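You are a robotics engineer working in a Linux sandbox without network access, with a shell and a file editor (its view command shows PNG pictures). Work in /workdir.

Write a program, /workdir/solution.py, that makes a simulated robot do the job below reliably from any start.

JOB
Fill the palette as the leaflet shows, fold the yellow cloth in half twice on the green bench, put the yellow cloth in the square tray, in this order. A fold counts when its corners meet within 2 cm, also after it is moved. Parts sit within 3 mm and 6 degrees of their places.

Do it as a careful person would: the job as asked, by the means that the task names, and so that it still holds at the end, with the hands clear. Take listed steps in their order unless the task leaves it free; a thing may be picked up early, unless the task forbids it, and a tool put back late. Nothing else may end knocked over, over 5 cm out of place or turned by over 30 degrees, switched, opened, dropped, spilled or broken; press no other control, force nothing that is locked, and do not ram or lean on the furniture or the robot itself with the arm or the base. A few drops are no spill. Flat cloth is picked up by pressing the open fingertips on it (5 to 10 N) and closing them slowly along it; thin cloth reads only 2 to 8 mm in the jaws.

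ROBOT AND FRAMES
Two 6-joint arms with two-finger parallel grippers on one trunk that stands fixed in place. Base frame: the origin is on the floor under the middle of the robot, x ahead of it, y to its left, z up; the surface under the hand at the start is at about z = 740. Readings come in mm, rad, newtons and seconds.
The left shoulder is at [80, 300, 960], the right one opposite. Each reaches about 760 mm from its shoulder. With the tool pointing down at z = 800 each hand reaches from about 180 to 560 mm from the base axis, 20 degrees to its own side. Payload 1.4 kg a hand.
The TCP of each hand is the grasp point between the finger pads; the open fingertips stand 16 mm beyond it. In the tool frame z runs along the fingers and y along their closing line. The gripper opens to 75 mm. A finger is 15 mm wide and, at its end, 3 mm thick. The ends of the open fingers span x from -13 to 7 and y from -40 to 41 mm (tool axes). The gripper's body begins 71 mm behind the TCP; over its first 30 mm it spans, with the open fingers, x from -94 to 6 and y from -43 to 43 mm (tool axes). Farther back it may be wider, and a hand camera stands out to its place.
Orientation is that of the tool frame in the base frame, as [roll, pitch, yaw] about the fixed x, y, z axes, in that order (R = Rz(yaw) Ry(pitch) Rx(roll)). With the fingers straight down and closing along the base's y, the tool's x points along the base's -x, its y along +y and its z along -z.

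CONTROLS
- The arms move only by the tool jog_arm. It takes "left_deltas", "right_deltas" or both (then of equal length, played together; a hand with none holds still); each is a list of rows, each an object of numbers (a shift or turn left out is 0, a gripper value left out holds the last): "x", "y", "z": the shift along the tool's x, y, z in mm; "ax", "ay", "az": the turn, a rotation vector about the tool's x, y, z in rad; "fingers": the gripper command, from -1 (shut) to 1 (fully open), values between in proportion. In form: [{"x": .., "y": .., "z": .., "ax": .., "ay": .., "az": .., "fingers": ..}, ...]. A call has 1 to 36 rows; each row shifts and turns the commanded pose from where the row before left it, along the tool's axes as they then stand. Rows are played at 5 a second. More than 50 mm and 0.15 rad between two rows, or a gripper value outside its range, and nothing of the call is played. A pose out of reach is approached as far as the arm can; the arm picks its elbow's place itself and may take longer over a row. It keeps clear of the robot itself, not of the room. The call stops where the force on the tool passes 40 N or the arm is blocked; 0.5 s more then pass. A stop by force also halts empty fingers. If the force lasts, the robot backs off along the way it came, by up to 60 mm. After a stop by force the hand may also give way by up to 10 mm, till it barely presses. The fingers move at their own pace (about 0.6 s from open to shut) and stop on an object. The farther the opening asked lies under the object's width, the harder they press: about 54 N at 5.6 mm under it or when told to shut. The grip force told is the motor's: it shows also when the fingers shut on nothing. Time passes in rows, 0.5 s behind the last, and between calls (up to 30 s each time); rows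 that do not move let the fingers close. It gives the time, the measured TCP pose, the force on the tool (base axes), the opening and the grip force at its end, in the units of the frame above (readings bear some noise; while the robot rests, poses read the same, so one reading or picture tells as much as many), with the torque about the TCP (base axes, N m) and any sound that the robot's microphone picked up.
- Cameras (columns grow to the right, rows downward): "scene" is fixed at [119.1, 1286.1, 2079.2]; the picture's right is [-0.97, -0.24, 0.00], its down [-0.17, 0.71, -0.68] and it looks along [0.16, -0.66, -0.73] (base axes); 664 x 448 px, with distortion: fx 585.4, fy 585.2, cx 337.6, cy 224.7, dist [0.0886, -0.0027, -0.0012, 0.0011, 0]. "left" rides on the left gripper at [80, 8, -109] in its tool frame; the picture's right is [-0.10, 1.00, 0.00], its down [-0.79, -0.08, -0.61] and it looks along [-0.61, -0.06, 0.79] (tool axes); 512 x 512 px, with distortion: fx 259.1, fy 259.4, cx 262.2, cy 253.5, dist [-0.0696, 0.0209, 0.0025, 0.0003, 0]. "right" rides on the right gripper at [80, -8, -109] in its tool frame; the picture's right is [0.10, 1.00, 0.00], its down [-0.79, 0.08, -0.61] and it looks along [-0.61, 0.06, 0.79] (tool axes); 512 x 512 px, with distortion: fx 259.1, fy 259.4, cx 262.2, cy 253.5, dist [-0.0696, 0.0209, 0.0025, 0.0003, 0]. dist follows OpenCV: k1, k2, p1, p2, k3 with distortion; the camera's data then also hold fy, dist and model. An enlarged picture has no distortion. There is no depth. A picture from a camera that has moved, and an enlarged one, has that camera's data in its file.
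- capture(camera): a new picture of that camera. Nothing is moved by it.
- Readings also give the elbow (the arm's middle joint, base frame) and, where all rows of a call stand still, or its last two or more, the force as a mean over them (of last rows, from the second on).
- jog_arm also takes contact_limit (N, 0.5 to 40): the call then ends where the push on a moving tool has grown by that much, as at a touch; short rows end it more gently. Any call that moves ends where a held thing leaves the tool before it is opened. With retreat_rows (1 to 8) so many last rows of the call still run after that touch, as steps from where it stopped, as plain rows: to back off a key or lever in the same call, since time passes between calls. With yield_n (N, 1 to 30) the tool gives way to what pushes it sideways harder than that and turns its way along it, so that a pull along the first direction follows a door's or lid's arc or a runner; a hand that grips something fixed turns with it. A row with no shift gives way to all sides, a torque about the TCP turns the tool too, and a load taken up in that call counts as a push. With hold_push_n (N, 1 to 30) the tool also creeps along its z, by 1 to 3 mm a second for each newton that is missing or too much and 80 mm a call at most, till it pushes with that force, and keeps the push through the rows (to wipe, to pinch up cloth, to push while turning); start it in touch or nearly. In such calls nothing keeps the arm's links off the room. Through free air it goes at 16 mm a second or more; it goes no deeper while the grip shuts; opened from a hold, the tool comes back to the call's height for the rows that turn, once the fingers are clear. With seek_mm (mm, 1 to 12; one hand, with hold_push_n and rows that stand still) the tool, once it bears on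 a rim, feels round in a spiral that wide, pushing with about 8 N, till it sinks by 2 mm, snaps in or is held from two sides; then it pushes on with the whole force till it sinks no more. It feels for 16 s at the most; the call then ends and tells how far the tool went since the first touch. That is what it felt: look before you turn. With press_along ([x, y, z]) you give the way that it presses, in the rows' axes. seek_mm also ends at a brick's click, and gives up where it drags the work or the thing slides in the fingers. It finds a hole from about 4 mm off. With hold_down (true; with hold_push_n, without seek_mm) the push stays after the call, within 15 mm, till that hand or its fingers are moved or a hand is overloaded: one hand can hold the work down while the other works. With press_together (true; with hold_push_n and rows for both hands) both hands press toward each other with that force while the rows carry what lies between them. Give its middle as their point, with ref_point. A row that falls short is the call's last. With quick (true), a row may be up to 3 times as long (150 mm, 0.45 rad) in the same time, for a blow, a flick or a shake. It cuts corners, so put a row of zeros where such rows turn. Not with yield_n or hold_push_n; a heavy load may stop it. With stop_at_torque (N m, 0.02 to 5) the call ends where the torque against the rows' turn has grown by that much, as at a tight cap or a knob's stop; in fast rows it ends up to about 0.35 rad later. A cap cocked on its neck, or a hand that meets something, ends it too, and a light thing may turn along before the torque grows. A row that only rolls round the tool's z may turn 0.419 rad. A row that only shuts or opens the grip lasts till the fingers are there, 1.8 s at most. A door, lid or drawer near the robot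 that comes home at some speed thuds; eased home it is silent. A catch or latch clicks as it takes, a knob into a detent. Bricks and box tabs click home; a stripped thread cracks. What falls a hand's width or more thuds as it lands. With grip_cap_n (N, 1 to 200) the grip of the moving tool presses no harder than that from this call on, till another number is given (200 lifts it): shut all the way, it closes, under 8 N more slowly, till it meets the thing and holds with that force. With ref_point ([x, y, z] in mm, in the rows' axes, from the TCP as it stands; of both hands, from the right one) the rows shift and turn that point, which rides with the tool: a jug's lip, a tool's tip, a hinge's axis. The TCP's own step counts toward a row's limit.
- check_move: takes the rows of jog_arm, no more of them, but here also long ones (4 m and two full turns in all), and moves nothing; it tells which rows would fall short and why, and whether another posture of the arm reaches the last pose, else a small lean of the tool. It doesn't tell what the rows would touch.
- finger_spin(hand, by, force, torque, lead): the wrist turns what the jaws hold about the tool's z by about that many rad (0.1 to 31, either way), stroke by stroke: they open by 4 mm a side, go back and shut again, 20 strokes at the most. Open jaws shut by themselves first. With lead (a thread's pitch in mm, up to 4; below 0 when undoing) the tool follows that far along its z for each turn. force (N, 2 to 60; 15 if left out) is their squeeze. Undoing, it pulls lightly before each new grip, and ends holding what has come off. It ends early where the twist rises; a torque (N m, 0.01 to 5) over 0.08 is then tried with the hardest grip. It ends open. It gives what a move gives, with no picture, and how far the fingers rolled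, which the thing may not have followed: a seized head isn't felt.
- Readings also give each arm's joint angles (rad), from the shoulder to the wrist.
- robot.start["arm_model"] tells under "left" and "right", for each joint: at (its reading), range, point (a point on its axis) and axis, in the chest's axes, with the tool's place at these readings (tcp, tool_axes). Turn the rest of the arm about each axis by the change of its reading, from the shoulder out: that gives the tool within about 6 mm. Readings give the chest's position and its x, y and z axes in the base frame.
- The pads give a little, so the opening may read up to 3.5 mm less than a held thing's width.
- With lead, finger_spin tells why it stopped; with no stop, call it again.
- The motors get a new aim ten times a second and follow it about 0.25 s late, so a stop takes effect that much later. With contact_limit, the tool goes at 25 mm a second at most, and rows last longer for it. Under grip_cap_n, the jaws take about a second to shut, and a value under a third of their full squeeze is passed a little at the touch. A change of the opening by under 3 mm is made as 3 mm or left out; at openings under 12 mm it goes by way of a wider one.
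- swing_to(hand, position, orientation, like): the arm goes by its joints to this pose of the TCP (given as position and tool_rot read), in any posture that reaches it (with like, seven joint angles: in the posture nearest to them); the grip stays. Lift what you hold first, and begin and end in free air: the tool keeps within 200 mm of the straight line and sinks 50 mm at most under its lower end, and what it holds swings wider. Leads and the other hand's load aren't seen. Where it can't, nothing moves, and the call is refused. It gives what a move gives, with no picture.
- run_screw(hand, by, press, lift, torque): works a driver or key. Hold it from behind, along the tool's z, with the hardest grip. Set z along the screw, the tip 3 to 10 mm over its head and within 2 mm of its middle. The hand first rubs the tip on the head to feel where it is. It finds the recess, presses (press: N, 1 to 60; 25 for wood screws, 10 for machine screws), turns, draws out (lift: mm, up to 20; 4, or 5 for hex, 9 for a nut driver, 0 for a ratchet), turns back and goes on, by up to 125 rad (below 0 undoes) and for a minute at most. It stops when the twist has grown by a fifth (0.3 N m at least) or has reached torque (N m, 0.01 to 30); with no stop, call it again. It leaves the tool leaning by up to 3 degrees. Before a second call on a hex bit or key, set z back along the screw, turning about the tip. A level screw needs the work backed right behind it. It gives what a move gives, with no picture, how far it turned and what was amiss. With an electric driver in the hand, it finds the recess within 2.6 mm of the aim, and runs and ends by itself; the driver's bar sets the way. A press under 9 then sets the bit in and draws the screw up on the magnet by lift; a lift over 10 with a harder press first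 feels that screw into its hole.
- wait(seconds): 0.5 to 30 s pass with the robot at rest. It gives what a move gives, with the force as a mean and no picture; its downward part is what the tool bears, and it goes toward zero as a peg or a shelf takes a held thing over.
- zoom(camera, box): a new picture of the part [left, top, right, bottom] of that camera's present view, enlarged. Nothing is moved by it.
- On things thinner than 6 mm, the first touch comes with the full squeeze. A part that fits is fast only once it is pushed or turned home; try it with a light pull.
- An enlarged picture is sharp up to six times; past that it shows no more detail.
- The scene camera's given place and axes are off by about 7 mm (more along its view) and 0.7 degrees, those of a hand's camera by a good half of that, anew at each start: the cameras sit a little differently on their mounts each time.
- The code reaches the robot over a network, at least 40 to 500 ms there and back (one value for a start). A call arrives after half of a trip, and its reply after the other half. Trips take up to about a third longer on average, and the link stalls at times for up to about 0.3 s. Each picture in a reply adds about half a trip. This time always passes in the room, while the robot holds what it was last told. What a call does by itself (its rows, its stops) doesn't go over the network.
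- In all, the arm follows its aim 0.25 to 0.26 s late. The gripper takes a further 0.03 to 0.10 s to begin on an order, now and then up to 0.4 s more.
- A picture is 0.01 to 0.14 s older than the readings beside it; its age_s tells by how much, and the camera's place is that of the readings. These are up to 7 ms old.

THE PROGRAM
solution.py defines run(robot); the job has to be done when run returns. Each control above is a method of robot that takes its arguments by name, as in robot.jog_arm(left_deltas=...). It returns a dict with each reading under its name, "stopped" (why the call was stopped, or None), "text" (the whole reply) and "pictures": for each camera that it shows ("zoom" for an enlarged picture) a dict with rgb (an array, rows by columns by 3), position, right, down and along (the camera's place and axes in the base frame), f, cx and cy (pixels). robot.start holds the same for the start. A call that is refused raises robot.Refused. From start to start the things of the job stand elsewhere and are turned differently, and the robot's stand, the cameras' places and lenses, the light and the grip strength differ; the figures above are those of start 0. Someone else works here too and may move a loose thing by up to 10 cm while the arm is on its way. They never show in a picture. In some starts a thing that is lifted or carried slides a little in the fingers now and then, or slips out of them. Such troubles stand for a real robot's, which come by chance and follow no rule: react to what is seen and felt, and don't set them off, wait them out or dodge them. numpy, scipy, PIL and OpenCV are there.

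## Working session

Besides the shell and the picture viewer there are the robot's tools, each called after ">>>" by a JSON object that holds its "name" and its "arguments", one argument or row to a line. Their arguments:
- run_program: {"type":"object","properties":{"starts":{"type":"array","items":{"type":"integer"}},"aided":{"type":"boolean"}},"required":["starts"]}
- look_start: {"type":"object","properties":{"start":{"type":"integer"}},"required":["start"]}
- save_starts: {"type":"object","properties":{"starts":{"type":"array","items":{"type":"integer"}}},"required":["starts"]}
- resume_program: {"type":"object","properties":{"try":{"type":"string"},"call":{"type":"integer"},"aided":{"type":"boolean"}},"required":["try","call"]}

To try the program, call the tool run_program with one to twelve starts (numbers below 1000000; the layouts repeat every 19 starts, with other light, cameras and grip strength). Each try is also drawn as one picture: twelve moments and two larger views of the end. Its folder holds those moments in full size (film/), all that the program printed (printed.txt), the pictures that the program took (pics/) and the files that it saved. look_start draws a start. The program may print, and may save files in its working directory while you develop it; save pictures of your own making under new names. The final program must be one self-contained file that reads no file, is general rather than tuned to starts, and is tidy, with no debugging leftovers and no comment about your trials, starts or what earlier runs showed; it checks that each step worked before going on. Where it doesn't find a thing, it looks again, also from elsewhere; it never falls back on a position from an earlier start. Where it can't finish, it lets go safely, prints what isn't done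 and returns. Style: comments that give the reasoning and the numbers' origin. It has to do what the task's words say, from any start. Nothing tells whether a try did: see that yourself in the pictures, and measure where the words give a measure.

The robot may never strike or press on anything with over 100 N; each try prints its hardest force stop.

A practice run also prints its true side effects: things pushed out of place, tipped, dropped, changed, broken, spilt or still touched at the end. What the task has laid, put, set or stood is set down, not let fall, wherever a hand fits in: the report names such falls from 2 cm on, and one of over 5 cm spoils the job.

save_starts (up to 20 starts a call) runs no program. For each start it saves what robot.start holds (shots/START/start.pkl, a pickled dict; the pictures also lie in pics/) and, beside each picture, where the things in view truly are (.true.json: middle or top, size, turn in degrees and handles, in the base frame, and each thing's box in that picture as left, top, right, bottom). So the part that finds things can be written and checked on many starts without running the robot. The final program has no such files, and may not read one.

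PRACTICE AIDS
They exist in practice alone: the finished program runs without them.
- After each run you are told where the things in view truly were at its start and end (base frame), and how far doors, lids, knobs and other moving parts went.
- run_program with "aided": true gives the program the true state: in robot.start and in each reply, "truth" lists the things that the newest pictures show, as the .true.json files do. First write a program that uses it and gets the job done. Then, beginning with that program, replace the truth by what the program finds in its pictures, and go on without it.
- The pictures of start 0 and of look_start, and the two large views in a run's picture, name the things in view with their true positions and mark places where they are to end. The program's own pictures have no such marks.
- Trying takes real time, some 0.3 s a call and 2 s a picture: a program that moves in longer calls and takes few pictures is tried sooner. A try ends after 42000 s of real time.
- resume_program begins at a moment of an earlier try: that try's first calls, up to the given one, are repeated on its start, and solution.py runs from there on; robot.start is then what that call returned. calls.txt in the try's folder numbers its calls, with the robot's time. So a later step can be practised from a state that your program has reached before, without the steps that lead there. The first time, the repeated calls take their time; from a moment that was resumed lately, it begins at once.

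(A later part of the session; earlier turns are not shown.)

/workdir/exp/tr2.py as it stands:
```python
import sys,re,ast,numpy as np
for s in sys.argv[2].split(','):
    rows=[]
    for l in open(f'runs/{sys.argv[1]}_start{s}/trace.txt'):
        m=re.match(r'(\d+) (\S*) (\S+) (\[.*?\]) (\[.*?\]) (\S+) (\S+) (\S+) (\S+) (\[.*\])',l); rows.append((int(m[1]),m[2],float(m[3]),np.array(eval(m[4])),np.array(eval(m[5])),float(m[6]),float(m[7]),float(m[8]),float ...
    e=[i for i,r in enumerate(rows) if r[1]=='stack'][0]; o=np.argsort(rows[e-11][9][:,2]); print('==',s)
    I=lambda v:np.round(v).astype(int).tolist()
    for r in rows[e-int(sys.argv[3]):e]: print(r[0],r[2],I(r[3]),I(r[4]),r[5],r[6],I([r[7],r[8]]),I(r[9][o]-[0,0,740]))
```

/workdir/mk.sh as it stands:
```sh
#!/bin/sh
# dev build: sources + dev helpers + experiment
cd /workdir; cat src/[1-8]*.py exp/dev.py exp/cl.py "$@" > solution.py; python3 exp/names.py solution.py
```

```bash
cd /workdir; for s in 19 6 9 2 10 21 25 14 28 38 44 47; do echo "== $s"; grep -E "TOP|   over|SEEN|TAKE|FOLD1|FOLD2|^TRAY|TROUBLE" runs/053_start$s/notes.txt | sed -E 's/ log [0-9]+//; s/np\.//g' | cut -c1-170 | awk '/TOP/{f=1} f' | awk '/   over/{l=$0;next} {if(l){print l;l=""}; print}' | head -${N:-14}; done
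```

```text
== 19
  TOP [283.9 -83.6 745. ] w 4.5 held [[33.0, 27.0, 12.0], [7.0, 68.0, 22.0], [16.0, 70.0, 14.0], [9.0, 71.0, 20.0]]
   over L1 [355, -42, 755] 2 [-14, 25, -9] 3 [33, 50, -11] 4 [140, -7, 4] max 158 top 815.0
SEEN [[357, -210, 746], [404, -182, 741], [484, -219, 754], [373, -234, 754]] d [ 30  55  62  89 112 128] 0.29 813.0
TROUBLE the hands can't get at the cloth [('attempt', 2661), ('spread', 2172)]
SEEN [[357, -210, 746], [404, -182, 741], [484, -219, 754], [373, -234, 754]] d [ 30  55  62  89 112 128] 0.29 813.0
TAKE [('left', False, 0.5, 1, 4), ('right', False, 0.6, 3, 120)]
TROUBLE the cloth isn't where it was [('attempt', 2661), ('spread', 2170), ('<genexpr>', 2170), ('take', 2028), ('catch', 2000)]
SEEN [[351, -181, 746], [407, -151, 741], [497, -201, 754], [369, -205, 750]] d [ 30  64  67 104 128 148] 0.3 808.0
TAKE [('left', False, 0.4, 1, 59), ('right', False, 0.2, 3, 79)]
TROUBLE the cloth isn't where it was [('attempt', 2661), ('spread', 2170), ('<genexpr>', 2170), ('take', 2028), ('catch', 2000)]
SEEN [[351, -181, 746], [408, -151, 741], [497, -201, 754], [369, -205, 751]] d [ 30  65  67 103 128 148] 0.3 803.0
TAKE [('left', False, 0.7, 1, 17), ('right', False, 0.2, 3, 80)]
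TROUBLE the cloth isn't where it was [('attempt', 2661), ('spread', 2170), ('<genexpr>', 2170), ('take', 2028), ('catch', 2000)]
SEEN [[352, -183, 746], [396, -143, 758], [500, -198, 753], [373, -206, 751]] d [ 32  61  67 118 127 149] 0.3 805.0
== 6
  TOP [309.5 -78.5 745. ] w 2.2 held [[20.0, 11.0, 4.0], [12.0, 61.0, 22.0], [10.0, 68.0, 10.0], [8.0, 68.0, 21.0]]
   over L1 [412, -43, 760] 2 [-40, 27, -14] 3 [4, 57, 16] 4 [134, 5, -1] max 176 top 795.0
SEEN [[431, -264, 746], [433, -203, 786], [515, -115, 762], [487, -234, 776]] d [ 63  70  73 123 123 172] 0.27 795.0
TROUBLE the hands can't get at the cloth [('attempt', 2661), ('spread', 2172)]
SEEN [[431, -264, 746], [433, -203, 786], [515, -115, 762], [487, -234, 776]] d [ 63  70  73 123 123 172] 0.27 795.0
TROUBLE the hands can't get at the cloth [('attempt', 2661), ('spread', 2172)]
SEEN [[431, -264, 746], [433, -203, 786], [515, -115, 762], [487, -234, 776]] d [ 63  70  73 123 123 172] 0.27 795.0
TROUBLE the hands can't get at the cloth [('attempt', 2661), ('spread', 2172)]
SEEN [[431, -264, 746], [433, -203, 786], [515, -115, 762], [487, -234, 776]] d [ 63  70  73 123 123 172] 0.27 795.0
TROUBLE the hands can't get at the cloth [('attempt', 2661), ('spread', 2172)]
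SEEN [[431, -264, 746], [433, -203, 786], [515, -115, 762], [487, -234, 776]] d [ 63  70  73 123 123 172] 0.27 795.0
TROUBLE the hands can't get at the cloth [('attempt', 2661), ('spread', 2172)]
SEEN [[431, -264, 746], [433, -203, 786], [515, -115, 762], [487, -234, 776]] d [ 63  70  73 123 123 172] 0.27 795.0
TROUBLE the hands can't get at the cloth [('attempt', 2661), ('spread', 2172)]
== 9
  TOP [357.4  51.7 745. ] w 7.1 held [[36.0, 44.0, 8.0], [53.0, 48.0, 11.0], [65.0, 47.0, 15.0], [74.0, 50.0, 12.0]]
   over L1 [495, 13, 741] 2 [-49, -80, 5] 3 [4, -6, 9] 4 [86, -81, 32] max 138 top 794.0
SEEN [[468, -195, 760], [479, -58, 744], [594, -74, 776], [468, -68, 741]] d [ 15 120 128 131 138 175] 0.23 789.0
TAKE [('left', False, 0.4, 1, 68), ('right', False, 0.7, 0, 21)]
SEEN [[272, -32, 746], [258, 122, 752], [500, 179, 741], [236, 88, 739]] d [ 43 125 155 249 279 311] 0.3 797.0
TAKE [('left', False, 0.9, 2, 2), ('right', False, 1.5, 0, 16)]
SEEN [[577, -110, 741], [462, 55, 746], [586, 244, 766], [507, 13, 741]] d [ 62 142 201 227 245 355] 0.36 791.0
TAKE [('left', False, 1.0, 2, 31), ('right', True, 1.5, 1, 7)]
SEEN [[560, -41, 749], [389, 145, 741], [263, 181, 772], [308, -36, 748]] d [135 198 223 252 253 372] 0.69 779.0
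TAKE [('left', True, 1.0, 2, 40), ('right', True, 1.0, 3, 50)]
TROUBLE the cloth isn't where it was [('attempt', 2661), ('spread', 2170), ('take_edge', 2152), ('take_both', 2149), ('take', 2028), ('catch', 2000)]
SEEN [[560, -41, 749], [389, 145, 741], [263, 181, 772], [308, -36, 748]] d [135 198 223 252 253 372] 0.69 779.0
TAKE [('left', True, 1.0, 2, 40), ('right', True, 1.0, 3, 51)]
TROUBLE the cloth isn't where it was [('attempt', 2661), ('spread', 2170), ('take_edge', 2152), ('take_both', 2149), ('take', 2028), ('catch', 2000)]
== 2
  TOP [286.  212.4 745. ] w 2.3 held [[15.0, 23.0, 22.0], [12.0, 32.0, 20.0], [31.0, 18.0, 18.0], [25.0, 38.0, 9.0]]
   over L1 [424, -24, 787] 2 [-26, 70, -46] 3 [19, 28, -12] 4 [137, 26, -40] max 169 top 794.0
SEEN [[381, 43, 741], [440, -2, 761], [560, 2, 747], [408, -16, 755]] d [ 35  66  77 121 153 184] 0.34 789.0
TAKE [('left', True, 0.9, 0, 83), ('right', False, 0.4, 2, 72)]
SEEN [[564, 187, 741], [481, 7, 745], [522, -168, 741], [445, -36, 756]] d [ 57 154 180 198 253 357] 0.36 782.0
TAKE [('left', False, 1.5, 0, 7), ('right', True, 1.2, 3, 16)]
SEEN [[252, 206, 748], [482, 220, 753], [541, -82, 741], [239, -72, 767]] d [230 279 303 308 380 408] 0.83 767.0
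TAKE [('left', True, 1.0, 1, 14), ('right', True, 1.0, 2, 2)]
SEEN [[297, 231, 741], [602, 218, 747], [599, -84, 741], [301, -71, 763]] d [299 302 303 305 418 436] 0.97 763.0
TAKE [('left', True, 1.0, 0, 2), ('right', True, 1.0, 3, 23)]
SEEN L1 [289, 206, 743] 2-1 [-10, -5, 4] | L4 [299, -110, 746] 3-4 [-5, 20, 22] d [12, 30] top 768.0
FOLD1 L1 [289, 206, 743] 2-1 [-10, -5, 4] | L4 [299, -110, 746] 3-4 [-5, 20, 22] d [12, 30] top 768.0
FOLD2 L1 [278, 205, 741] 2 [-12, -4, 0] 3 [-25, -9, 2] 4 [-5, -6, 15] max 27 top 783.0
SEEN L1 [277, 205, 741] 2 [-11, -4, 0] 3 [-26, -10, 1] 4 [-7, -6, 11] max 28 top 767.0
== 10
  TOP [320.3 148.5 740. ] w 0.0 held [[24.0, -12.0, 2.0], [24.0, 40.0, -8.0], [39.0, 43.0, 5.0], [30.0, 54.0, 16.0]]
  TOP [319.8 172.  740. ] w 0.0 held [[24.0, -31.0, 3.0], [-32.0, -27.0, -2.0], [25.0, -38.0, 7.0], [34.0, -29.0, 20.0]]
SEEN [[280, 199, 743], [287, 134, 764], [276, 191, 758], [274, 187, 756]] d [ 5 17 19 55 58 69] 0.25 767.0
TAKE [('left', True, 1.3, 0, 134), ('right', True, 1.1, 1, 164)]
SEEN [[485, 143, 741], [461, 87, 741], [465, 126, 747], [484, 113, 741]] d [24 27 30 35 40 61] 0.26 767.0
TAKE [('left', True, 1.5, 0, 13), ('right', True, 0.8, 1, 96)]
SEEN [[264, 141, 751], [281, 77, 741], [262, 118, 752], [399, -22, 741]] d [ 23  47  67 154 196 212] 0.26 784.0
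TAKE [('left', True, 1.5, 1, 135), ('right', True, 0.9, 3, 111)]
SEEN [[383, -30, 753], [524, 144, 748], [473, 81, 771], [598, -19, 741]] d [ 84 144 163 179 216 224] 0.34 788.0
TAKE [('left', True, 0.6, 1, 43), ('right', True, 1.2, 0, 14)]
TROUBLE the cloth isn't where it was [('attempt', 2661), ('spread', 2170), ('<genexpr>', 2170), ('take', 2028), ('catch', 2000)]
SEEN [[383, -30, 753], [524, 144, 748], [473, 81, 771], [598, -19, 741]] d [ 84 144 163 179 216 224] 0.34 788.0
TAKE [('left', True, 0.6, 1, 44), ('right', True, 1.0, 0, 14)]
TROUBLE the cloth isn't where it was [('attempt', 2661), ('spread', 2170), ('<genexpr>', 2170), ('take', 2028), ('catch', 2000)]
== 21
  TOP [287.6 192.9 745. ] w 6.8 held [[35.0, 15.0, 13.0], [28.0, 43.0, 4.0], [45.0, 34.0, 17.0], [42.0, 39.0, 14.0]]
   over L1 [372, -4, 751] 2-1 [-22, 92, -10] | L4 [574, 22, 754] 3-4 [-223, -13, 17] d [95, 224] top 805.0
SEEN [[361, -84, 741], [380, -200, 766], [593, -196, 748], [403, -208, 749]] d [ 30 120 131 190 214 258] 0.28 804.0
TAKE [('left', False, 1.5, 0, 22), ('right', True, 0.8, 3, 67)]
SEEN [[274, 178, 760], [305, 23, 743], [498, 56, 749], [262, 1, 743]] d [ 48 159 178 196 242 255] 0.3 778.0
TAKE [('left', False, 0.8, 2, 24), ('right', False, 0.7, 1, 100)]
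SEEN [[405, 128, 753], [521, 46, 750], [580, 191, 748], [515, 3, 741]] d [ 44 142 157 167 186 199] 0.22 810.0
TAKE [('left', False, 1.5, 0, 15), ('right', False, 0.2, 3, 3)]
SEEN [[272, 180, 762], [287, 41, 766], [352, 87, 741], [267, 6, 774]] d [ 41  83 122 124 140 174] 0.25 797.0
TAKE [('left', False, 1.5, 0, 24), ('right', False, 0.5, 3, 56)]
SEEN [[274, 199, 741], [270, 56, 761], [459, 98, 741], [256, 11, 741]] d [ 51 144 189 195 211 221] 0.28 783.0
TAKE [('left', False, 1.5, 0, 7), ('right', False, 0.9, 2, 14)]
SEEN [[591, 235, 752], [462, 38, 767], [569, -200, 747], [456, 21, 751]] d [ 24 236 248 253 262 436] 0.43 772.0
TAKE [('left', False, 0.5, 1, 80), ('right', False, 0.7, 2, 20)]
== 25
  TOP [303. 175. 740.] w 2.2 held [[30.0, -10.0, 9.0], [28.0, -23.0, 20.0], [-275.0, -30.0, 16.0], [-282.0, -24.0, 17.0]]
   over L1 [279, 211, 742] 2-1 [264, -12, 19] | L4 [270, -104, 741] 3-4 [40, 166, 2] d [265, 171] top 768.0
SEEN [[537, 205, 747], [310, 62, 743], [270, -104, 741], [279, 211, 742]] d [152 171 258 268 315 408] 0.67 767.0
TAKE [('left', True, 1.0, 3, 4), ('right', True, 1.0, 2, 2)]
SEEN L1 [274, 213, 743] 2-1 [15, -4, 29] | L4 [275, -96, 741] 3-4 [-9, 15, 0] d [33, 17] top 772.0
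FOLD1 L1 [274, 213, 743] 2-1 [15, -4, 29] | L4 [275, -96, 741] 3-4 [-9, 15, 0] d [33, 17] top 772.0
SEEN [[274, 213, 743], [275, -96, 741], [266, -81, 741], [289, 209, 772]] d [ 17  33 293 294 307 309] 0.46 772.0
  TOP [338.4 173.1 740. ] w 0.0 held [[39.0, -52.0, -9.0], [41.0, -69.0, 17.0], [-251.0, -78.0, 18.0], [-268.0, -68.0, 18.0]]
SEEN [[270, 213, 743], [275, -96, 741], [265, -80, 741], [287, 211, 770]] d [ 19  32 293 293 309 309] 0.46 770.0
TAKE [('left', True, 1.3, 3, 128), ('right', True, 1.0, 1, 128)]
SEEN [[515, 190, 741], [540, -100, 741], [506, -99, 741], [465, 202, 741]] d [ 34  51 289 291 304 311] 0.32 775.0
TAKE [('left', True, 1.0, 0, 112), ('right', True, 1.5, 1, 49)]
TROUBLE the cloth isn't where it was [('attempt', 2661), ('spread', 2170), ('<genexpr>', 2170), ('take', 2028), ('catch', 2000)]
SEEN [[515, 190, 741], [540, -100, 741], [506, -99, 741], [465, 202, 741]] d [ 34  51 289 291 304 311] 0.32 775.0
== 14
  TOP [385.6 189.4 740. ] w 2.3 held [[46.0, -57.0, -2.0], [38.0, -80.0, 6.0], [-243.0, -100.0, 12.0], [-276.0, -100.0, 10.0]]
   over L1 [466, 283, 756] 2-1 [138, -20, 0] | L4 [331, 8, 744] 3-4 [30, 71, 1] d [139, 77] top 771.0
SEEN [[601, 271, 756], [361, 79, 745], [331, 8, 744], [466, 283, 756]] d [ 77 136 230 307 308 377] 0.58 761.0
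TAKE [('right', True, 1.0, 2, 5)]
TAKE [('left', True, 1.0, 3, 14)]
SEEN L1 [268, 215, 748] 2-1 [7, 1, -1] | L4 [284, -97, 741] 3-4 [-15, 9, 7] d [7, 19] top 758.0
FOLD1 L1 [268, 215, 748] 2-1 [7, 1, -1] | L4 [284, -97, 741] 3-4 [-15, 9, 7] d [7, 19] top 758.0
FOLD2 L1 [263, 201, 741] 2 [4, 7, 0] 3 [-3, -5, 11] 4 [24, -9, 21] max 33 top 770.0
SEEN L1 [263, 201, 741] 2 [4, 7, 0] 3 [-3, -5, 11] 4 [24, -9, 21] max 33 top 770.0
TRAY L1 [356, -1, 746] 2 [4, 7, 0] 3 [-8, 7, 8] 4 [9, -27, 18] max 39 top 778.0
SEEN L1 [356, -1, 746] 2 [4, 7, 0] 3 [-8, 7, 8] 4 [9, -27, 18] max 39 top 778.0
SEEN [[356, -1, 746], [365, -28, 764], [348, 6, 754], [360, 6, 746]] d [ 8 13 14 34 39 39] 0.26 778.0
  TOP [386.3 -73.  745. ] w 2.3 held [[21.0, 31.0, 3.0], [38.0, 71.0, 19.0], [35.0, 78.0, 19.0], [47.0, 75.0, 12.0]]
   over L1 [437, 6, 748] 2 [-14, -40, 5] 3 [43, 100, 8] 4 [144, -19, -6] max 160 top 798.0
== 28
  TOP [325.6 -75.9 745. ] w 6.6 held [[38.0, 49.0, -1.0], [46.0, 60.0, 15.0], [37.0, 69.0, 18.0], [32.0, 71.0, 19.0]]
   over L1 [433, 8, 793] 2 [6, -21, -47] 3 [48, 58, -42] 4 [128, -48, -34] max 141 top 793.0
SEEN [[417, -181, 768], [471, 50, 752], [583, -52, 757], [443, -88, 763]] d [ 97 141 145 152 211 238] 0.31 793.0
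TAKE [('left', True, 1.1, 1, 15), ('right', False, 0.5, 3, 53)]
TROUBLE the cloth isn't where it was [('attempt', 2661), ('spread', 2170), ('<genexpr>', 2170), ('take', 2028), ('catch', 2000)]
SEEN [[403, -164, 745], [450, 27, 752], [577, -60, 758], [436, -109, 756]] d [ 65 137 149 154 197 203] 0.29 791.0
TAKE [('left', False, 0.2, 2, 110), ('right', True, 0.9, 3, 79)]
TROUBLE the cloth isn't where it was [('attempt', 2661), ('spread', 2170), ('<genexpr>', 2170), ('take', 2028), ('catch', 2000)]
SEEN [[403, -165, 745], [465, 21, 750], [590, -66, 758], [437, -103, 757]] d [ 72 127 153 157 196 212] 0.28 794.0
TAKE [('left', True, 1.5, 1, 12), ('right', True, 1.5, 0, 6)]
SEEN [[239, -69, 751], [253, 192, 747], [563, 200, 746], [527, -109, 753]] d [261 291 310 311 407 421] 0.9 764.0
TAKE [('left', True, 1.0, 2, 10), ('right', True, 1.0, 3, 14)]
SEEN [[294, -101, 752], [283, 199, 747], [589, 217, 752], [596, -79, 761]] d [296 300 303 307 419 434] 0.96 761.0
TAKE [('left', True, 1.0, 1, 8), ('right', True, 1.0, 0, 13)]
== 38
== 44
  TOP [288.9 -92.5 745. ] w 2.0 held [[14.0, 20.0, 10.0], [6.0, 66.0, 17.0], [5.0, 66.0, 23.0], [6.0, 67.0, 21.0]]
   over L1 [404, -57, 763] 2 [23, 44, -17] 3 [70, 83, -22] 4 [167, 48, -10] max 174 top 789.0
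SEEN [[460, -217, 746], [419, -104, 769], [536, -33, 752], [458, -232, 779]] d [ 36 122 134 138 199 215] 0.38 788.0
TAKE [('left', True, 1.5, 1, 51), ('right', False, 0.4, 0, 63)]
SEEN [[325, -54, 742], [261, 142, 741], [451, 188, 747], [435, -85, 741]] d [114 196 206 273 274 286] 0.44 783.0
TAKE [('left', True, 1.5, 2, 8), ('right', True, 1.5, 3, 3)]
SEEN [[366, -159, 747], [287, 138, 741], [591, 206, 741], [615, -79, 756]] d [262 286 307 312 394 429] 0.88 781.0
TAKE [('left', True, 1.0, 1, 2), ('right', True, 1.0, 0, 8)]
SEEN L1 [265, 202, 744] 2-1 [7, 2, 1] | L4 [284, -111, 741] 3-4 [3, 10, 22] d [7, 24] top 763.0
FOLD1 L1 [265, 202, 744] 2-1 [7, 2, 1] | L4 [284, -111, 741] 3-4 [3, 10, 22] d [7, 24] top 763.0
FOLD2 L1 [260, 194, 741] 2 [1, 5, 1] 3 [11, 7, 3] 4 [3, -18, 18] max 30 top 764.0
SEEN L1 [260, 194, 741] 2 [1, 5, 1] 3 [1, 7, 2] 4 [3, -14, 16] max 25 top 764.0
TRAY L1 [332, -23, 746] 2 [1, 3, 1] 3 [-1, 5, 3] 4 [-6, -16, 16] max 25 top 778.0
SEEN L1 [332, -23, 746] 2 [1, 3, 1] 3 [-1, 5, 3] 4 [-6, -16, 16] max 25 top 778.0
== 47
  TOP [297.7 -65.4 745. ] w 2.1 held [[27.0, 27.0, 10.0], [-1.0, 88.0, 10.0], [-7.0, 87.0, 18.0], [-8.0, 93.0, 16.0]]
   over L1 [454, 13, 746] 2-1 [-149, -50, 0] | L4 [540, -30, 770] 3-4 [-104, 53, -21] d [157, 119] top 804.0
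SEEN [[311, -226, 746], [439, -168, 746], [516, -145, 770], [460, -183, 746]] d [ 26  72  84 141 155 222] 0.25 808.0
TAKE [('left', False, 0.5, 2, 51), ('right', True, 1.0, 0, 15)]
SEEN [[257, -126, 743], [462, 49, 741], [339, 211, 741], [358, 129, 747]] d [ 84 131 203 270 274 347] 0.61 775.0
TAKE [('right', True, 1.0, 0, 4)]
TROUBLE no second corner comes out of the cloth [('attempt', 2661), ('spread', 2170), ('take_edge', 2163), ('peel', 2132)]
SEEN [[243, 21, 747], [352, -21, 741], [272, 65, 741], [366, -4, 742]] d [ 22  53 117 117 117 126] 0.2 799.0
TAKE [('left', False, 0.3, 2, 33), ('right', False, 0.3, 3, 49)]
TROUBLE the cloth isn't where it was [('attempt', 2661), ('spread', 2170), ('<genexpr>', 2170), ('take', 2028), ('catch', 2000)]
SEEN [[233, 20, 755], [347, -26, 741], [261, 58, 741], [359, -8, 742]] d [ 22  49 118 120 124 130] 0.2 798.0
TAKE [('left', True, 0.8, 2, 114), ('right', False, 0.4, 3, 49)]
TROUBLE the cloth isn't where it was [('attempt', 2661), ('spread', 2170), ('<genexpr>', 2170), ('take', 2028), ('catch', 2000)]
SEEN [[233, 20, 755], [347, -26, 741], [261, 58, 741], [359, -8, 742]] d [ 22  49 118 120 124 130] 0.2 798.0
```

```bash
cd /workdir; ./mk.sh exp/common.py exp/e35.py; N=0 V=1 SHOW=40 python3 exp/t7.py 044:6:55 2>&1 | sed -n '/open1/,/fold2/p' | cut -c1-220; python3 exp/tr2.py 053 6,14 14 | cut -c1-200
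```

```text
names ok
   open1 ok 38 {'wrist': (285, 22), 'x': (231, 22), 'gap': (99, 32)}
      79 25 [(array([298., -31., 774.]), array([-96., -44., -68.])), (array([390., -67., 768.]), array([   8.,   52., -100.]))]
      83 24 [(array([298., -31., 774.]), array([-52., -22., -40.])), (array([395., -57., 720.]), array([ 68.,  32., -92.]))]
      83 23 [(array([298., -31., 774.]), array([-52., -22., -40.])), (array([395., -54., 720.]), array([ 68.,  32., -92.]))]
      83 22 [(array([298., -31., 774.]), array([-56., -22., -40.])), (array([395., -42., 720.]), array([ 64.,  32., -92.]))]
   fold2 ok 64 {'gap': (22, 84), 'wrist': (215, 83), 'x': (186, 76)}
== 6
197 303.5 [296, -30, 811] [389, -46, 826] 2.9 2.6 [0, -1] [[282, 196, 5], [287, 201, 16], [272, -34, 67], [269, -32, 69]]
198 306.9 [313, 153, 798] [404, 116, 820] 2.9 2.6 [0, 0] [[282, 196, 5], [287, 201, 16], [289, 149, 58], [286, 151, 59]]
199 308.1 [313, 153, 797] [404, 116, 820] 2.9 2.6 [1, 0] [[282, 196, 5], [287, 201, 16], [289, 149, 58], [287, 151, 59]]
200 309.3 [313, 153, 797] [404, 116, 820] 2.9 2.6 [1, 0] [[282, 196, 5], [287, 201, 16], [289, 149, 58], [287, 151, 59]]
202 311.4 [318, 186, 766] [408, 147, 797] 2.9 2.6 [3, -1] [[281, 197, 2], [287, 204, 9], [296, 183, 27], [292, 185, 27]]
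203 312.3 [314, 188, 764] [408, 147, 795] 3.0 2.6 [1, 0] [[281, 196, 1], [286, 203, 8], [292, 184, 26], [289, 185, 26]]
204 313.2 [314, 188, 764] [409, 147, 794] 3.0 2.6 [1, -1] [[281, 196, 1], [286, 203, 8], [293, 184, 26], [289, 185, 26]]
205 314.5 [314, 188, 764] [409, 147, 794] 3.0 2.6 [1, -1] [[281, 196, 1], [286, 203, 8], [293, 184, 26], [289, 185, 26]]
207 315.9 [312, 188, 764] [418, 151, 801] 2.9 21.6 [1, 1] [[280, 196, 3], [285, 203, 10], [290, 184, 26], [286, 185, 27]]
208 318.4 [311, 188, 764] [406, 44, 888] 2.9 21.6 [1, -1] [[280, 196, 3], [285, 203, 10], [290, 184, 26], [286, 185, 27]]
209 319.9 [305, 183, 767] [406, 44, 888] 17.0 21.6 [-2, 0] [[276, 195, 2], [281, 203, 9], [285, 190, 29], [281, 190, 28]]
210 322.5 [309, 233, 818] [406, 44, 888] 17.0 21.6 [-1, -1] [[276, 195, 1], [281, 204, 2], [282, 203, 12], [278, 204, 11]]
211 323.7 [309, 233, 818] [406, 44, 888] 17.0 21.6 [0, 0] [[276, 195, 1], [281, 204, 2], [282, 203, 12], [278, 204, 11]]
213 325.0 [311, 233, 849] [405, 43, 898] 17.0 21.6 [-1, 0] [[276, 195, 1], [281, 204, 2], [282, 203, 12], [278, 204, 11]]
== 14
320 467.7 [304, 164, 796] [404, 147, 812] 3.4 3.4 [0, 0] [[264, 199, 9], [273, 202, 7], [294, 153, 46], [266, 161, 52]]
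321 468.9 [304, 164, 796] [404, 147, 812] 3.4 3.4 [1, -1] [[264, 199, 9], [273, 202, 7], [294, 153, 46], [266, 161, 52]]
323 470.8 [306, 199, 762] [405, 174, 784] 3.4 3.4 [1, 1] [[263, 200, 1], [269, 208, 1], [297, 187, 12], [271, 199, 16]]
324 471.7 [304, 199, 763] [405, 173, 781] 3.4 3.4 [1, 0] [[263, 201, 1], [268, 208, 1], [296, 188, 13], [270, 200, 16]]
325 472.6 [304, 199, 763] [406, 173, 782] 3.4 3.4 [0, -1] [[263, 201, 1], [268, 208, 1], [296, 188, 13], [270, 200, 16]]
326 473.7 [304, 199, 763] [406, 172, 781] 3.4 3.4 [0, 0] [[263, 201, 1], [268, 208, 1], [296, 188, 13], [270, 200, 16]]
327 474.9 [305, 199, 763] [406, 172, 781] 3.4 3.4 [0, -1] [[263, 201, 1], [268, 208, 1], [296, 188, 13], [270, 200, 16]]
329 476.5 [300, 199, 765] [417, 175, 788] 3.4 22.4 [1, 1] [[262, 201, 1], [268, 209, 1], [290, 187, 15], [267, 203, 16]]
330 479.0 [300, 199, 765] [411, 68, 878] 3.4 22.4 [0, 0] [[262, 201, 1], [268, 209, 1], [290, 187, 15], [267, 203, 15]]
331 480.3 [295, 195, 767] [411, 68, 877] 17.5 22.4 [0, 0] [[263, 200, 1], [267, 208, 2], [286, 185, 26], [260, 196, 11]]
332 482.8 [293, 243, 819] [411, 68, 877] 17.5 22.4 [1, 0] [[263, 201, 1], [267, 208, 1], [287, 192, 22], [260, 196, 12]]
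333 484.0 [294, 243, 819] [411, 68, 877] 17.5 22.4 [0, 0] [[263, 201, 1], [267, 208, 1], [287, 192, 22], [260, 196, 12]]
334 485.1 [294, 243, 819] [411, 68, 877] 17.5 22.4 [0, 0] [[263, 201, 1], [267, 208, 1], [287, 192, 22], [260, 196, 12]]
336 486.2 [296, 243, 850] [408, 67, 886] 17.5 22.4 [-1, 0] [[263, 201, 1], [267, 208, 1], [287, 192, 22], [260, 196, 12]]
```

```bash
cd /workdir; for s in 19 6 9 2 10 21 25 14 28 38 44 47; do echo "== $s"; grep -E "PLOUGH left|^  over L1|right off|  free|FOLD2|  lower" runs/053_start$s/notes.txt | sed -E 's/ log [0-9]+//; s/np\.//g' | awk '/PLOUGH left/{p=$0;next} /lower/{print p} {print}' | cut -c1-200 | head -6; done
```

```text
== 19
  over L1 [283, 197, 752] 2-1 [22, 5, -3] | L4 [268, -114, 743] 3-4 [24, 8, 13] d [23, 28] top 767.0
  PLOUGH left 36 w 2.5 down [0.6 2.3 4.5] slid [-1.9 15.9  1. ] lean 0.0 -0.02 [[1, -2, 0], [1, -1, 1], [-13, 22, 8], [14, 13, 9]] corner [-27.  -31.9] held [[29, -4, 8], [12, -16, 9]]
   lower [274.3 194.4 740. ] seen [279.2 199.7 740. ] holds [ 27.1 -24.8] held [[28, -5, 0], [15, -11, 5]]
  over L1 [284, 201, 741] 2 [2, 5, 1] 3 [-2, -17, 27] 4 [11, -27, 30] max 44 top 792.0
  right off L1 [283, 201, 741] 2 [1, 4, 1] 3 [-4, -17, 27] 4 [10, -27, 30] max 43 top 783.0
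  free L1 [281, 200, 741] 2 [0, 4, 2] 3 [-10, 8, 7] 4 [-7, -8, 17] max 20 top 766.0
== 6
  over L1 [288, 201, 744] 2-1 [35, 2, 16] | L4 [276, -105, 741] 3-4 [24, 8, 14] d [39, 29] top 765.0
  PLOUGH left 36 w 3.0 down [2.7 1.1 5.1] slid [ 0.  18.9  0.5] lean 0.0 -0.05 [[-4, -9, 1], [-5, -8, -1], [6, 11, 14], [8, 21, 12]] corner [-30.3 -29.7] held [[26, -8, 4], [23, -9, 7]]
   lower [282.4 205.1 740. ] seen [284.  204.2 740. ] holds [ 28.5 -24.7] held [[27, -6, 4], [25, -7, 6]]
  over L1 [281, 196, 741] 2 [5, 7, 7] 3 [8, -11, 25] 4 [12, -12, 25] max 30 top 787.0
  right off L1 [280, 196, 743] 2 [5, 7, 7] 3 [6, -11, 24] 4 [10, -12, 23] max 28 top 777.0
  free L1 [276, 195, 741] 2 [5, 9, 1] 3 [2, 9, 10] 4 [6, 8, 11] max 15 top 761.0
== 9
  over L1 [292, 211, 760] 2-1 [18, 7, -3] | L4 [283, -91, 741] 3-4 [12, 13, 14] d [20, 23] top 766.0
  PLOUGH left 40 w 3.1 down [1.  2.8 4.9] slid [ 0.7 17.7  1.1] lean 0.0 -0.03 [[1, -1, 2], [-2, -4, 2], [8, 10, 10], [7, 28, 11]] corner [-28.  -36.1] held [[22, -12, 8], [12, -4, 9]]
   lower [275.  222.4 740. ] seen [277.8 225.1 740. ] holds [ 27.2 -29.6] held [[28, -3, 9], [13, 0, 9]]
  over L1 [281, 218, 748] 2 [-4, 3, 6] 3 [1, -9, 12] 4 [15, -17, 11] max 28 top 780.0
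  right off L1 [281, 218, 748] 2 [-4, 3, 6] 3 [0, -9, 12] 4 [15, -16, 11] max 27 top 774.0
  free L1 [279, 219, 745] 2 [-6, 3, 3] 3 [-1, -4, 11] 4 [15, -7, 4] max 23 top 774.0
== 2
  over L1 [292, 225, 757] 2-1 [26, -1, 0] | L4 [278, -83, 741] 3-4 [13, 12, 13] d [26, 22] top 768.0
  PLOUGH left 40 w 2.9 down [1.8 1.  4.8] slid [ 1.7 16.7  0.6] lean 0.0 -0.04 [[-6, -14, 0], [-7, -11, -1], [11, -3, 13], [12, 26, 10]] corner [-29.3 -33.8] held [[22, -18, 0], [20, -1, 10]]
   lower [278.8 228.5 740. ] seen [279.8 225.2 740. ] holds [ 27.7 -28.3] held [[27, -8, 0], [21, 0, 9]]
  over L1 [282, 233, 741] 2 [5, 9, 6] 3 [5, -30, 32] 4 [11, -29, 18] max 47 top 778.0
  right off L1 [271, 233, 745] 2 [5, 9, 7] 3 [5, -29, 30] 4 [11, -30, 16] max 44 top 788.0
  free L1 [268, 233, 741] 2 [5, 10, 4] 3 [16, 11, 10] 4 [7, -5, 27] max 28 top 770.0
== 10
  over L1 [301, 181, 760] 2-1 [12, 13, 13] | L4 [288, -114, 745] 3-4 [36, 12, 17] d [22, 42] top 773.0
  PLOUGH left 40 w 2.8 down [2.2 1.4 3.9] slid [-3.2 14.2  1.1] lean 0.0 0.0 [[-4, -9, 0], [-5, -13, 1], [2, 13, -6], [-5, 24, 6]] corner [-28.2 -35.3] held [[29, -1, 20], [17, -3, 6]]
   lower [284. 198. 740.] seen [278.1 198.  740. ] holds [ 29.2 -27.3] held [[9, -10, 61], [17, 1, 4]]
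  over L1 [282, 183, 757] 2 [4, 12, -12] 3 [29, -57, 2] 4 [15, -3, 4] max 75 top 784.0
  right off L1 [279, 185, 754] 2 [6, 10, -11] 3 [21, -59, 8] 4 [8, -5, 9] max 73 top 788.0
  free L1 [277, 184, 754] 2 [8, 11, -12] 3 [23, -59, 8] 4 [3, -6, 3] max 74 top 769.0
== 21
  over L1 [282, 216, 760] 2-1 [24, 12, -10] | L4 [269, -89, 743] 3-4 [24, 10, 13] d [29, 29] top 767.0
  PLOUGH left 36 w 3.1 down [1.5 0.3 4.8] slid [ 1.3 16.5  0.6] lean 0.0 -0.02 [[-1, -4, 0], [-1, -4, 0], [0, 19, 16], [8, 22, 12]] corner [-27.9 -29.9] held [[24, 1, 1], [22, -3, 7]]
   lower [273.9 216.3 740. ] seen [273.3 222.7 740. ] holds [ 28.1 -22.7] held [[24, 2, 0], [23, -3, 8]]
  over L1 [265, 221, 746] 2 [4, 5, 2] 3 [18, -6, 15] 4 [18, -17, 17] max 30 top 777.0
  right off L1 [245, 223, 746] 2 [4, 5, 3] 3 [20, -5, 16] 4 [20, -17, 18] max 32 top 768.0
  free L1 [239, 219, 741] 2 [3, 5, 0] 3 [13, 10, 10] 4 [15, -3, 11] max 19 top 765.0
== 25
  over L1 [278, 202, 741] 2-1 [34, 1, 16] | L4 [277, -105, 741] 3-4 [18, 6, 13] d [38, 23] top 765.0
  over L1 [275, 214, 743] 2-1 [40, -14, 31] | L4 [275, -97, 741] 3-4 [28, 7, 9] d [53, 30] top 774.0
== 14
  over L1 [296, 215, 755] 2-1 [33, 6, 4] | L4 [285, -84, 744] 3-4 [22, 33, 14] d [34, 42] top 767.0
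  over L1 [281, 211, 757] 2-1 [18, 6, -1] | L4 [292, -96, 742] 3-4 [27, 11, 18] d [19, 34] top 767.0
  PLOUGH left 40 w 3.8 down [0.4 1.  5.6] slid [-3.6 20.6  0.3] lean 0.0 0.0 [[-1, -4, 0], [0, -4, -1], [-4, 13, 8], [2, 31, 0]] corner [-26.4 -35. ] held [[34, -7, 4], [13, 0, 21]]
   lower [270. 214. 740.] seen [276.3 216.  740. ] holds [ 27.4 -27. ] held [[39, 2, 6], [11, 1, 17]]
  over L1 [263, 201, 741] 2 [5, 7, 0] 3 [7, -1, 15] 4 [33, -13, 12] max 37 top 777.0
  right off L1 [262, 201, 741] 2 [6, 8, 0] 3 [5, 2, 14] 4 [28, -14, 14] max 34 top 772.0
== 28
  over L1 [286, 204, 760] 2-1 [21, 18, -11] | L4 [271, -94, 747] 3-4 [22, 9, 8] d [30, 25] top 767.0
  PLOUGH left 36 w 3.1 down [0.6 1.9 5.5] slid [-2.6 16.3  1. ] lean 0.0 0.0 [[-2, -4, -1], [-2, -5, -2], [1, 18, 12], [8, 23, 9]] corner [-26.6 -31.9] held [[25, -1, 5], [19, -4, 6]]
   lower [274. 212. 740.] seen [271.8 215.8 740. ] holds [ 27.6 -23.9] held [[24, 5, 1], [20, 0, 7]]
  over L1 [269, 215, 745] 2 [3, 6, 4] 3 [15, -10, 15] 4 [19, -17, 16] max 30 top 778.0
  right off L1 [266, 220, 741] 2 [1, 6, 4] 3 [1, -13, 15] 4 [5, -20, 19] max 30 top 764.0
  free L1 [257, 220, 741] 2 [1, 5, 4] 3 [-9, -16, 2] 4 [4, -14, 14] max 23 top 761.0
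== 38
  over L1 [280, 197, 741] 2-1 [30, 7, 8] | L4 [278, -115, 744] 3-4 [21, 9, 10] d [32, 25] top 765.0
  PLOUGH left 36 w 2.6 down [1.1 1.4 5.5] slid [-2.9 17.   0.7] lean 0.0 -0.01 [[1, -2, 0], [1, -3, 0], [-5, 14, 20], [6, 18, 14]] corner [-27.3 -31.2] held [[29, -5, -3], [21, -10, 3]]
   lower [280.  190.3 740. ] seen [283.7 198.7 740. ] holds [ 27.9 -23.6] held [[31, -6, 0], [26, -6, 6]]
  over L1 [284, 198, 741] 2 [1, 5, 2] 3 [6, -18, 31] 4 [14, -16, 30] max 37 top 787.0
  right off L1 [281, 198, 741] 2 [0, 5, 2] 3 [0, -17, 32] 4 [4, -17, 29] max 37 top 795.0
  free L1 [279, 198, 741] 2 [-1, 4, 1] 3 [-10, 6, 8] 4 [-10, -1, 12] max 16 top 763.0
== 44
  over L1 [278, 200, 748] 2-1 [29, 9, 1] | L4 [271, -108, 741] 3-4 [15, 13, 17] d [30, 26] top 766.0
  PLOUGH left 40 w 2.9 down [1.5 1.6 5.3] slid [ 0.6 19.9  0.9] lean 0.0 -0.06 [[-1, -1, -2], [-2, -2, 0], [8, 21, 12], [10, 28, 15]] corner [-29.4 -34.1] held [[23, -2, 0], [19, -4, 6]]
   lower [271.5 199.7 740. ] seen [272.1 208.7 740. ] holds [ 26.8 -29.3] held [[25, 0, -1], [21, -2, 4]]
  over L1 [271, 199, 742] 2 [1, 7, 2] 3 [9, -5, 22] 4 [11, -12, 22] max 29 top 778.0
  right off L1 [260, 198, 741] 2 [1, 7, 2] 3 [10, -3, 24] 4 [13, -10, 24] max 30 top 765.0
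  free L1 [260, 197, 741] 2 [0, 8, 2] 3 [0, 5, 7] 4 [8, -1, 10] max 14 top 765.0
== 47
  over L1 [288, 213, 760] 2-1 [22, 9, -3] | L4 [265, -86, 741] 3-4 [23, 11, 16] d [24, 30] top 768.0
  PLOUGH left 40 w 3.4 down [2.9 0.5 4.7] slid [ 0.3 17.6  0.2] lean 0.0 -0.03 [[0, -3, 1], [1, -2, 1], [1, 4, 22], [11, 13, 13]] corner [-29.8 -33.7] held [[21, -10, -7], [18, -17, 4]]
   lower [274.9 222.6 740. ] seen [275.8 227.8 740. ] holds [ 29.  -27.5] held [[22, 5, -6], [22, -12, 4]]
  over L1 [277, 221, 752] 2 [4, 5, 4] 3 [7, -2, 14] 4 [7, -19, 17] max 27 top 783.0
  right off L1 [273, 221, 751] 2 [4, 5, 4] 3 [5, -3, 15] 4 [5, -19, 19] max 28 top 770.0
  free L1 [271, 222, 744] 2 [3, 6, 3] 3 [-4, 0, 6] 4 [1, -6, 13] max 16 top 759.0
```

```bash
cd /workdir; for r in 050 051 052 053; do grep -h "FLAP =\|^STAGGER" src_$r/70_fold.py | cut -c1-50 | tr '\n' ' '; echo; for d in runs/${r}_start*; do grep -E "^(DROPPED|FOLD1)" $d/notes.txt | sed -E 's/ log [0-9]+//; s/L1 \[[^]]*\] //; s/L4 \[[^]]*\] //; s/ d \[.*//' | tr '\n' ' ' | sed "s|^|${d#runs/} |"; echo; done; done | cut -c1-230; cat exp/tr2.py
```

```text
FLAP = {"left": 29.0, "right": 23.0}  # so much cl STAGGER = 4.0  # the top layer is laid this far to 
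050_start10 DROPPED 2-1 [10, 8, 2] | 3-4 [1, 7, 1] FOLD1 2-1 [10, 8, 2] | 3-4 [1, 7, 1] 
050_start14 DROPPED 2-1 [1, 0, 16] | 3-4 [-14, 8, 1] FOLD1 2-1 [-2, 2, 13] | 3-4 [-18, 8, 0] 
050_start19 DROPPED 2-1 [-8, 5, 5] | 3-4 [-13, 16, 0] FOLD1 2-1 [-8, 5, 4] | 3-4 [-13, 16, 1] 
050_start2 DROPPED 2-1 [9, 3, -4] | 3-4 [7, 5, 5] FOLD1 2-1 [9, 3, -4] | 3-4 [7, 5, 5] 
050_start21 DROPPED 2-1 [10, 6, -2] | 3-4 [4, 13, 3] FOLD1 2-1 [10, 6, -2] | 3-4 [4, 13, 3] 
050_start25 DROPPED 2-1 [2, 10, 6] | 3-4 [-4, 11, -3] FOLD1 2-1 [2, 10, 6] | 3-4 [-4, 11, -3] 

050_start28 DROPPED 2-1 [12, 11, -4] | 3-4 [6, 5, 4] FOLD1 2-1 [4, 8, 1] | 3-4 [5, 5, 4] 

050_start6 DROPPED 2-1 [-5, 2, 8] | 3-4 [9, 9, 1] FOLD1 2-1 [-5, 2, 8] | 3-4 [9, 9, 1] 

050_start9 DROPPED 2-1 [12, 5, -1] | 3-4 [3, 9, 2] FOLD1 2-1 [12, 5, -1] | 3-4 [3, 9, 2] 
FLAP = {"left": 29.0, "right": 23.0}  # so much cl STAGGER = 4.0  # the top layer is laid this far to 
051_start10 DROPPED 2-1 [10, 12, -10] | 3-4 [8, 3, 2] FOLD1 2-1 [21, 5, -7] | 3-4 [5, 4, 1] 
051_start14 DROPPED 2-1 [12, -3, 15] | 3-4 [8, 4, 3] FOLD1 2-1 [1, 0, 11] | 3-4 [8, 3, 3] 
051_start19 DROPPED 2-1 [2, 5, 9] | 3-4 [1, 4, 2] FOLD1 2-1 [2, 5, 9] | 3-4 [1, 4, 2] 
051_start2 DROPPED 2-1 [12, 11, -7] | 3-4 [0, 11, 4] FOLD1 2-1 [20, 10, -6] | 3-4 [-5, 15, 2] 
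051_start21 DROPPED 2-1 [9, 5, 2] | 3-4 [0, 11, 5] FOLD1 2-1 [9, 5, 2] | 3-4 [0, 11, 5] 
051_start25 DROPPED 2-1 [1, 0, 2] | 3-4 [9, 8, 0] FOLD1 2-1 [1, 0, 2] | 3-4 [9, 8, 0] 

051_start28 DROPPED 2-1 [14, 15, -6] | 3-4 [0, 11, 0] FOLD1 2-1 [4, 12, 0] | 3-4 [1, 11, 0] 

051_start6 DROPPED 2-1 [-5, 5, 3] | 3-4 [-8, 14, 0] FOLD1 2-1 [-5, 5, 3] | 3-4 [-8, 14, 0] 
051_start7 DROPPED 2-1 [-2, 4, -15] | 3-4 [32, 59, 1] FOLD1 2-1 [2, -6, -2] | 3-4 [33, 58, 2] 
051_start9 DROPPED 2-1 [17, 13, -10] | 3-4 [4, 7, 4] FOLD1 2-1 [16, 14, -11] | 3-4 [5, 6, 4] 
FLAP = {"left": 29.0, "right": 23.0}  # so much cl STAGGER = 4.0  # the top layer is laid this far to 
052_start10 DROPPED 2-1 [17, 10, -11] | 3-4 [1, 3, 1] FOLD1 2-1 [17, 10, -11] | 3-4 [1, 3, 1] 
052_start14 DROPPED 2-1 [4, -3, -1] | 3-4 [7, 17, 1] FOLD1 2-1 [4, -3, -1] | 3-4 [7, 17, 1] 
052_start19 DROPPED 2-1 [-19, -3, -6] | 3-4 [-5, 8, 1] FOLD1 2-1 [-19, -3, -6] | 3-4 [-5, 8, 1] 
052_start2 DROPPED 2-1 [10, 6, -6] | 3-4 [10, 3, 1] FOLD1 2-1 [10, 6, -6] | 3-4 [10, 3, 1] 
052_start21 DROPPED 2-1 [9, 2, 1] | 3-4 [5, 8, 2] FOLD1 2-1 [9, 2, 1] | 3-4 [5, 8, 2] 
052_start25 DROPPED 2-1 [-5, -1, 1] | 3-4 [0, 10, -1] FOLD1 2-1 [-5, -1, 1] | 3-4 [0, 10, -1] 
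052_start28 DROPPED 2-1 [11, 6, 4] | 3-4 [8, 7, 4] FOLD1 2-1 [11, 6, 4] | 3-4 [8, 7, 4] 
052_start38 DROPPED 2-1 [4, 5, -4] | 3-4 [3, 3, 1] FOLD1 2-1 [4, 5, -4] | 3-4 [3, 3, 1] 

052_start47 DROPPED 2-1 [11, 9, -2] | 3-4 [-2, 10, 1] FOLD1 2-1 [11, 9, -2] | 3-4 [-2, 10, 1] 
052_start6 DROPPED 2-1 [4, -7, 2] | 3-4 [8, 6, 0] FOLD1 2-1 [4, -7, 2] | 3-4 [8, 6, 0] 
052_start9 DROPPED 2-1 [11, 6, 5] | 3-4 [8, 10, 3] FOLD1 2-1 [11, 6, 5] | 3-4 [8, 10, 3] 
FLAP = {"left": 29.0, "right": 23.0}  # so much cl STAGGER = 4.0  # the top layer is laid this far to 
053_start10 DROPPED 2-1 [4, 19, -13] | 3-4 [3, 11, 8] FOLD1 2-1 [4, 18, -13] | 3-4 [-1, 13, 9] 
053_start14 DROPPED 2-1 [39, 3, 5] | 3-4 [1, 32, 0] FOLD1 2-1 [42, -6, -8] | 3-4 [0, 32, -1] DROPPED 2-1 [8, 0, -2] | 3-4 [-7, 6, 8] FOLD1 2-1 [7, 1, -1] | 3-4 [-15, 9, 7] 
053_start19 DROPPED 2-1 [8, 2, -1] | 3-4 [10, 4, 5] FOLD1 2-1 [7, 1, -1] | 3-4 [10, 3, 4] 
053_start2 DROPPED 2-1 [4, 6, 8] | 3-4 [-4, 12, 4] FOLD1 2-1 [4, 6, 7] | 3-4 [-2, 11, 4] DROPPED 2-1 [-9, -4, 4] | 3-4 [-4, 21, 22] FOLD1 2-1 [-10, -5, 4] | 3-4 [-5, 20, 22] 
053_start21 DROPPED 2-1 [9, 12, -11] | 3-4 [5, 7, 3] FOLD1 2-1 [5, 5, 3] | 3-4 [6, 6, 3] 
053_start25 DROPPED 2-1 [3, 4, 2] | 3-4 [-5, 7, 1] FOLD1 2-1 [3, 5, 2] | 3-4 [-4, 6, 1] DROPPED 2-1 [14, -3, 29] | 3-4 [-10, 15, 0] FOLD1 2-1 [15, -4, 29] | 3-4 [-9, 15, 0] 
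053_start28 DROPPED 2-1 [14, 12, -4] | 3-4 [2, 9, -2] FOLD1 2-1 [3, 7, 5] | 3-4 [1, 8, -2] DROPPED 2-1 [5, -7, 9] | 3-4 [-8, 7, 16] FOLD1 2-1 [4, -6, 9] | 3-4 [-9, 8, 14] 
053_start38 DROPPED 2-1 [7, 6, 5] | 3-4 [2, 8, 1] FOLD1 2-1 [0, 5, 2] | 3-4 [3, 8, 1] 
053_start44 DROPPED 2-1 [15, 7, -1] | 3-4 [-2, 10, 9] FOLD1 2-1 [14, 7, 1] | 3-4 [-2, 8, 9] DROPPED 2-1 [7, 2, 1] | 3-4 [5, 8, 20] FOLD1 2-1 [7, 2, 1] | 3-4 [3, 10, 22] 
053_start47 DROPPED 2-1 [8, 6, 2] | 3-4 [6, 16, 3] FOLD1 2-1 [2, 4, 3] | 3-4 [7, 15, 3] 
053_start6 DROPPED 2-1 [7, 3, 14] | 3-4 [-1, 11, 1] FOLD1 2-1 [5, 4, 12] | 3-4 [-1, 11, 1] 
053_start9 DROPPED 2-1 [5, 8, 7] | 3-4 [-12, 10, 1] FOLD1 2-1 [-1, 7, 5] | 3-4 [-12, 10, 1] 
import sys,re,ast,numpy as np
for s in sys.argv[2].split(','):
    rows=[]
    for l in open(f'runs/{sys.argv[1]}_start{s}/trace.txt'):
        m=re.match(r'(\d+) (\S*) (\S+) (\[.*?\]) (\[.*?\]) (\S+) (\S+) (\S+) (\S+) (\[.*\])',l); rows.append((int(m[1]),m[2],float(m[3]),np.array(eval(m[4])),np.array(eval(m[5])),float(m[6]),float(m[7]),float(m[8]),float(m[9]),np.array(eval(m[10]))))
    e=[i for i,r in enumerate(rows) if r[1]=='stack'][0]; o=np.argsort(rows[e-11][9][:,2]); print('==',s)
    I=lambda v:np.round(v).astype(int).tolist()
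    for r in rows[e-int(sys.argv[3]):e]: print(r[0],r[2],I(r[3]),I(r[4]),r[5],r[6],I([r[7],r[8]]),I(r[9][o]-[0,0,740]))
```

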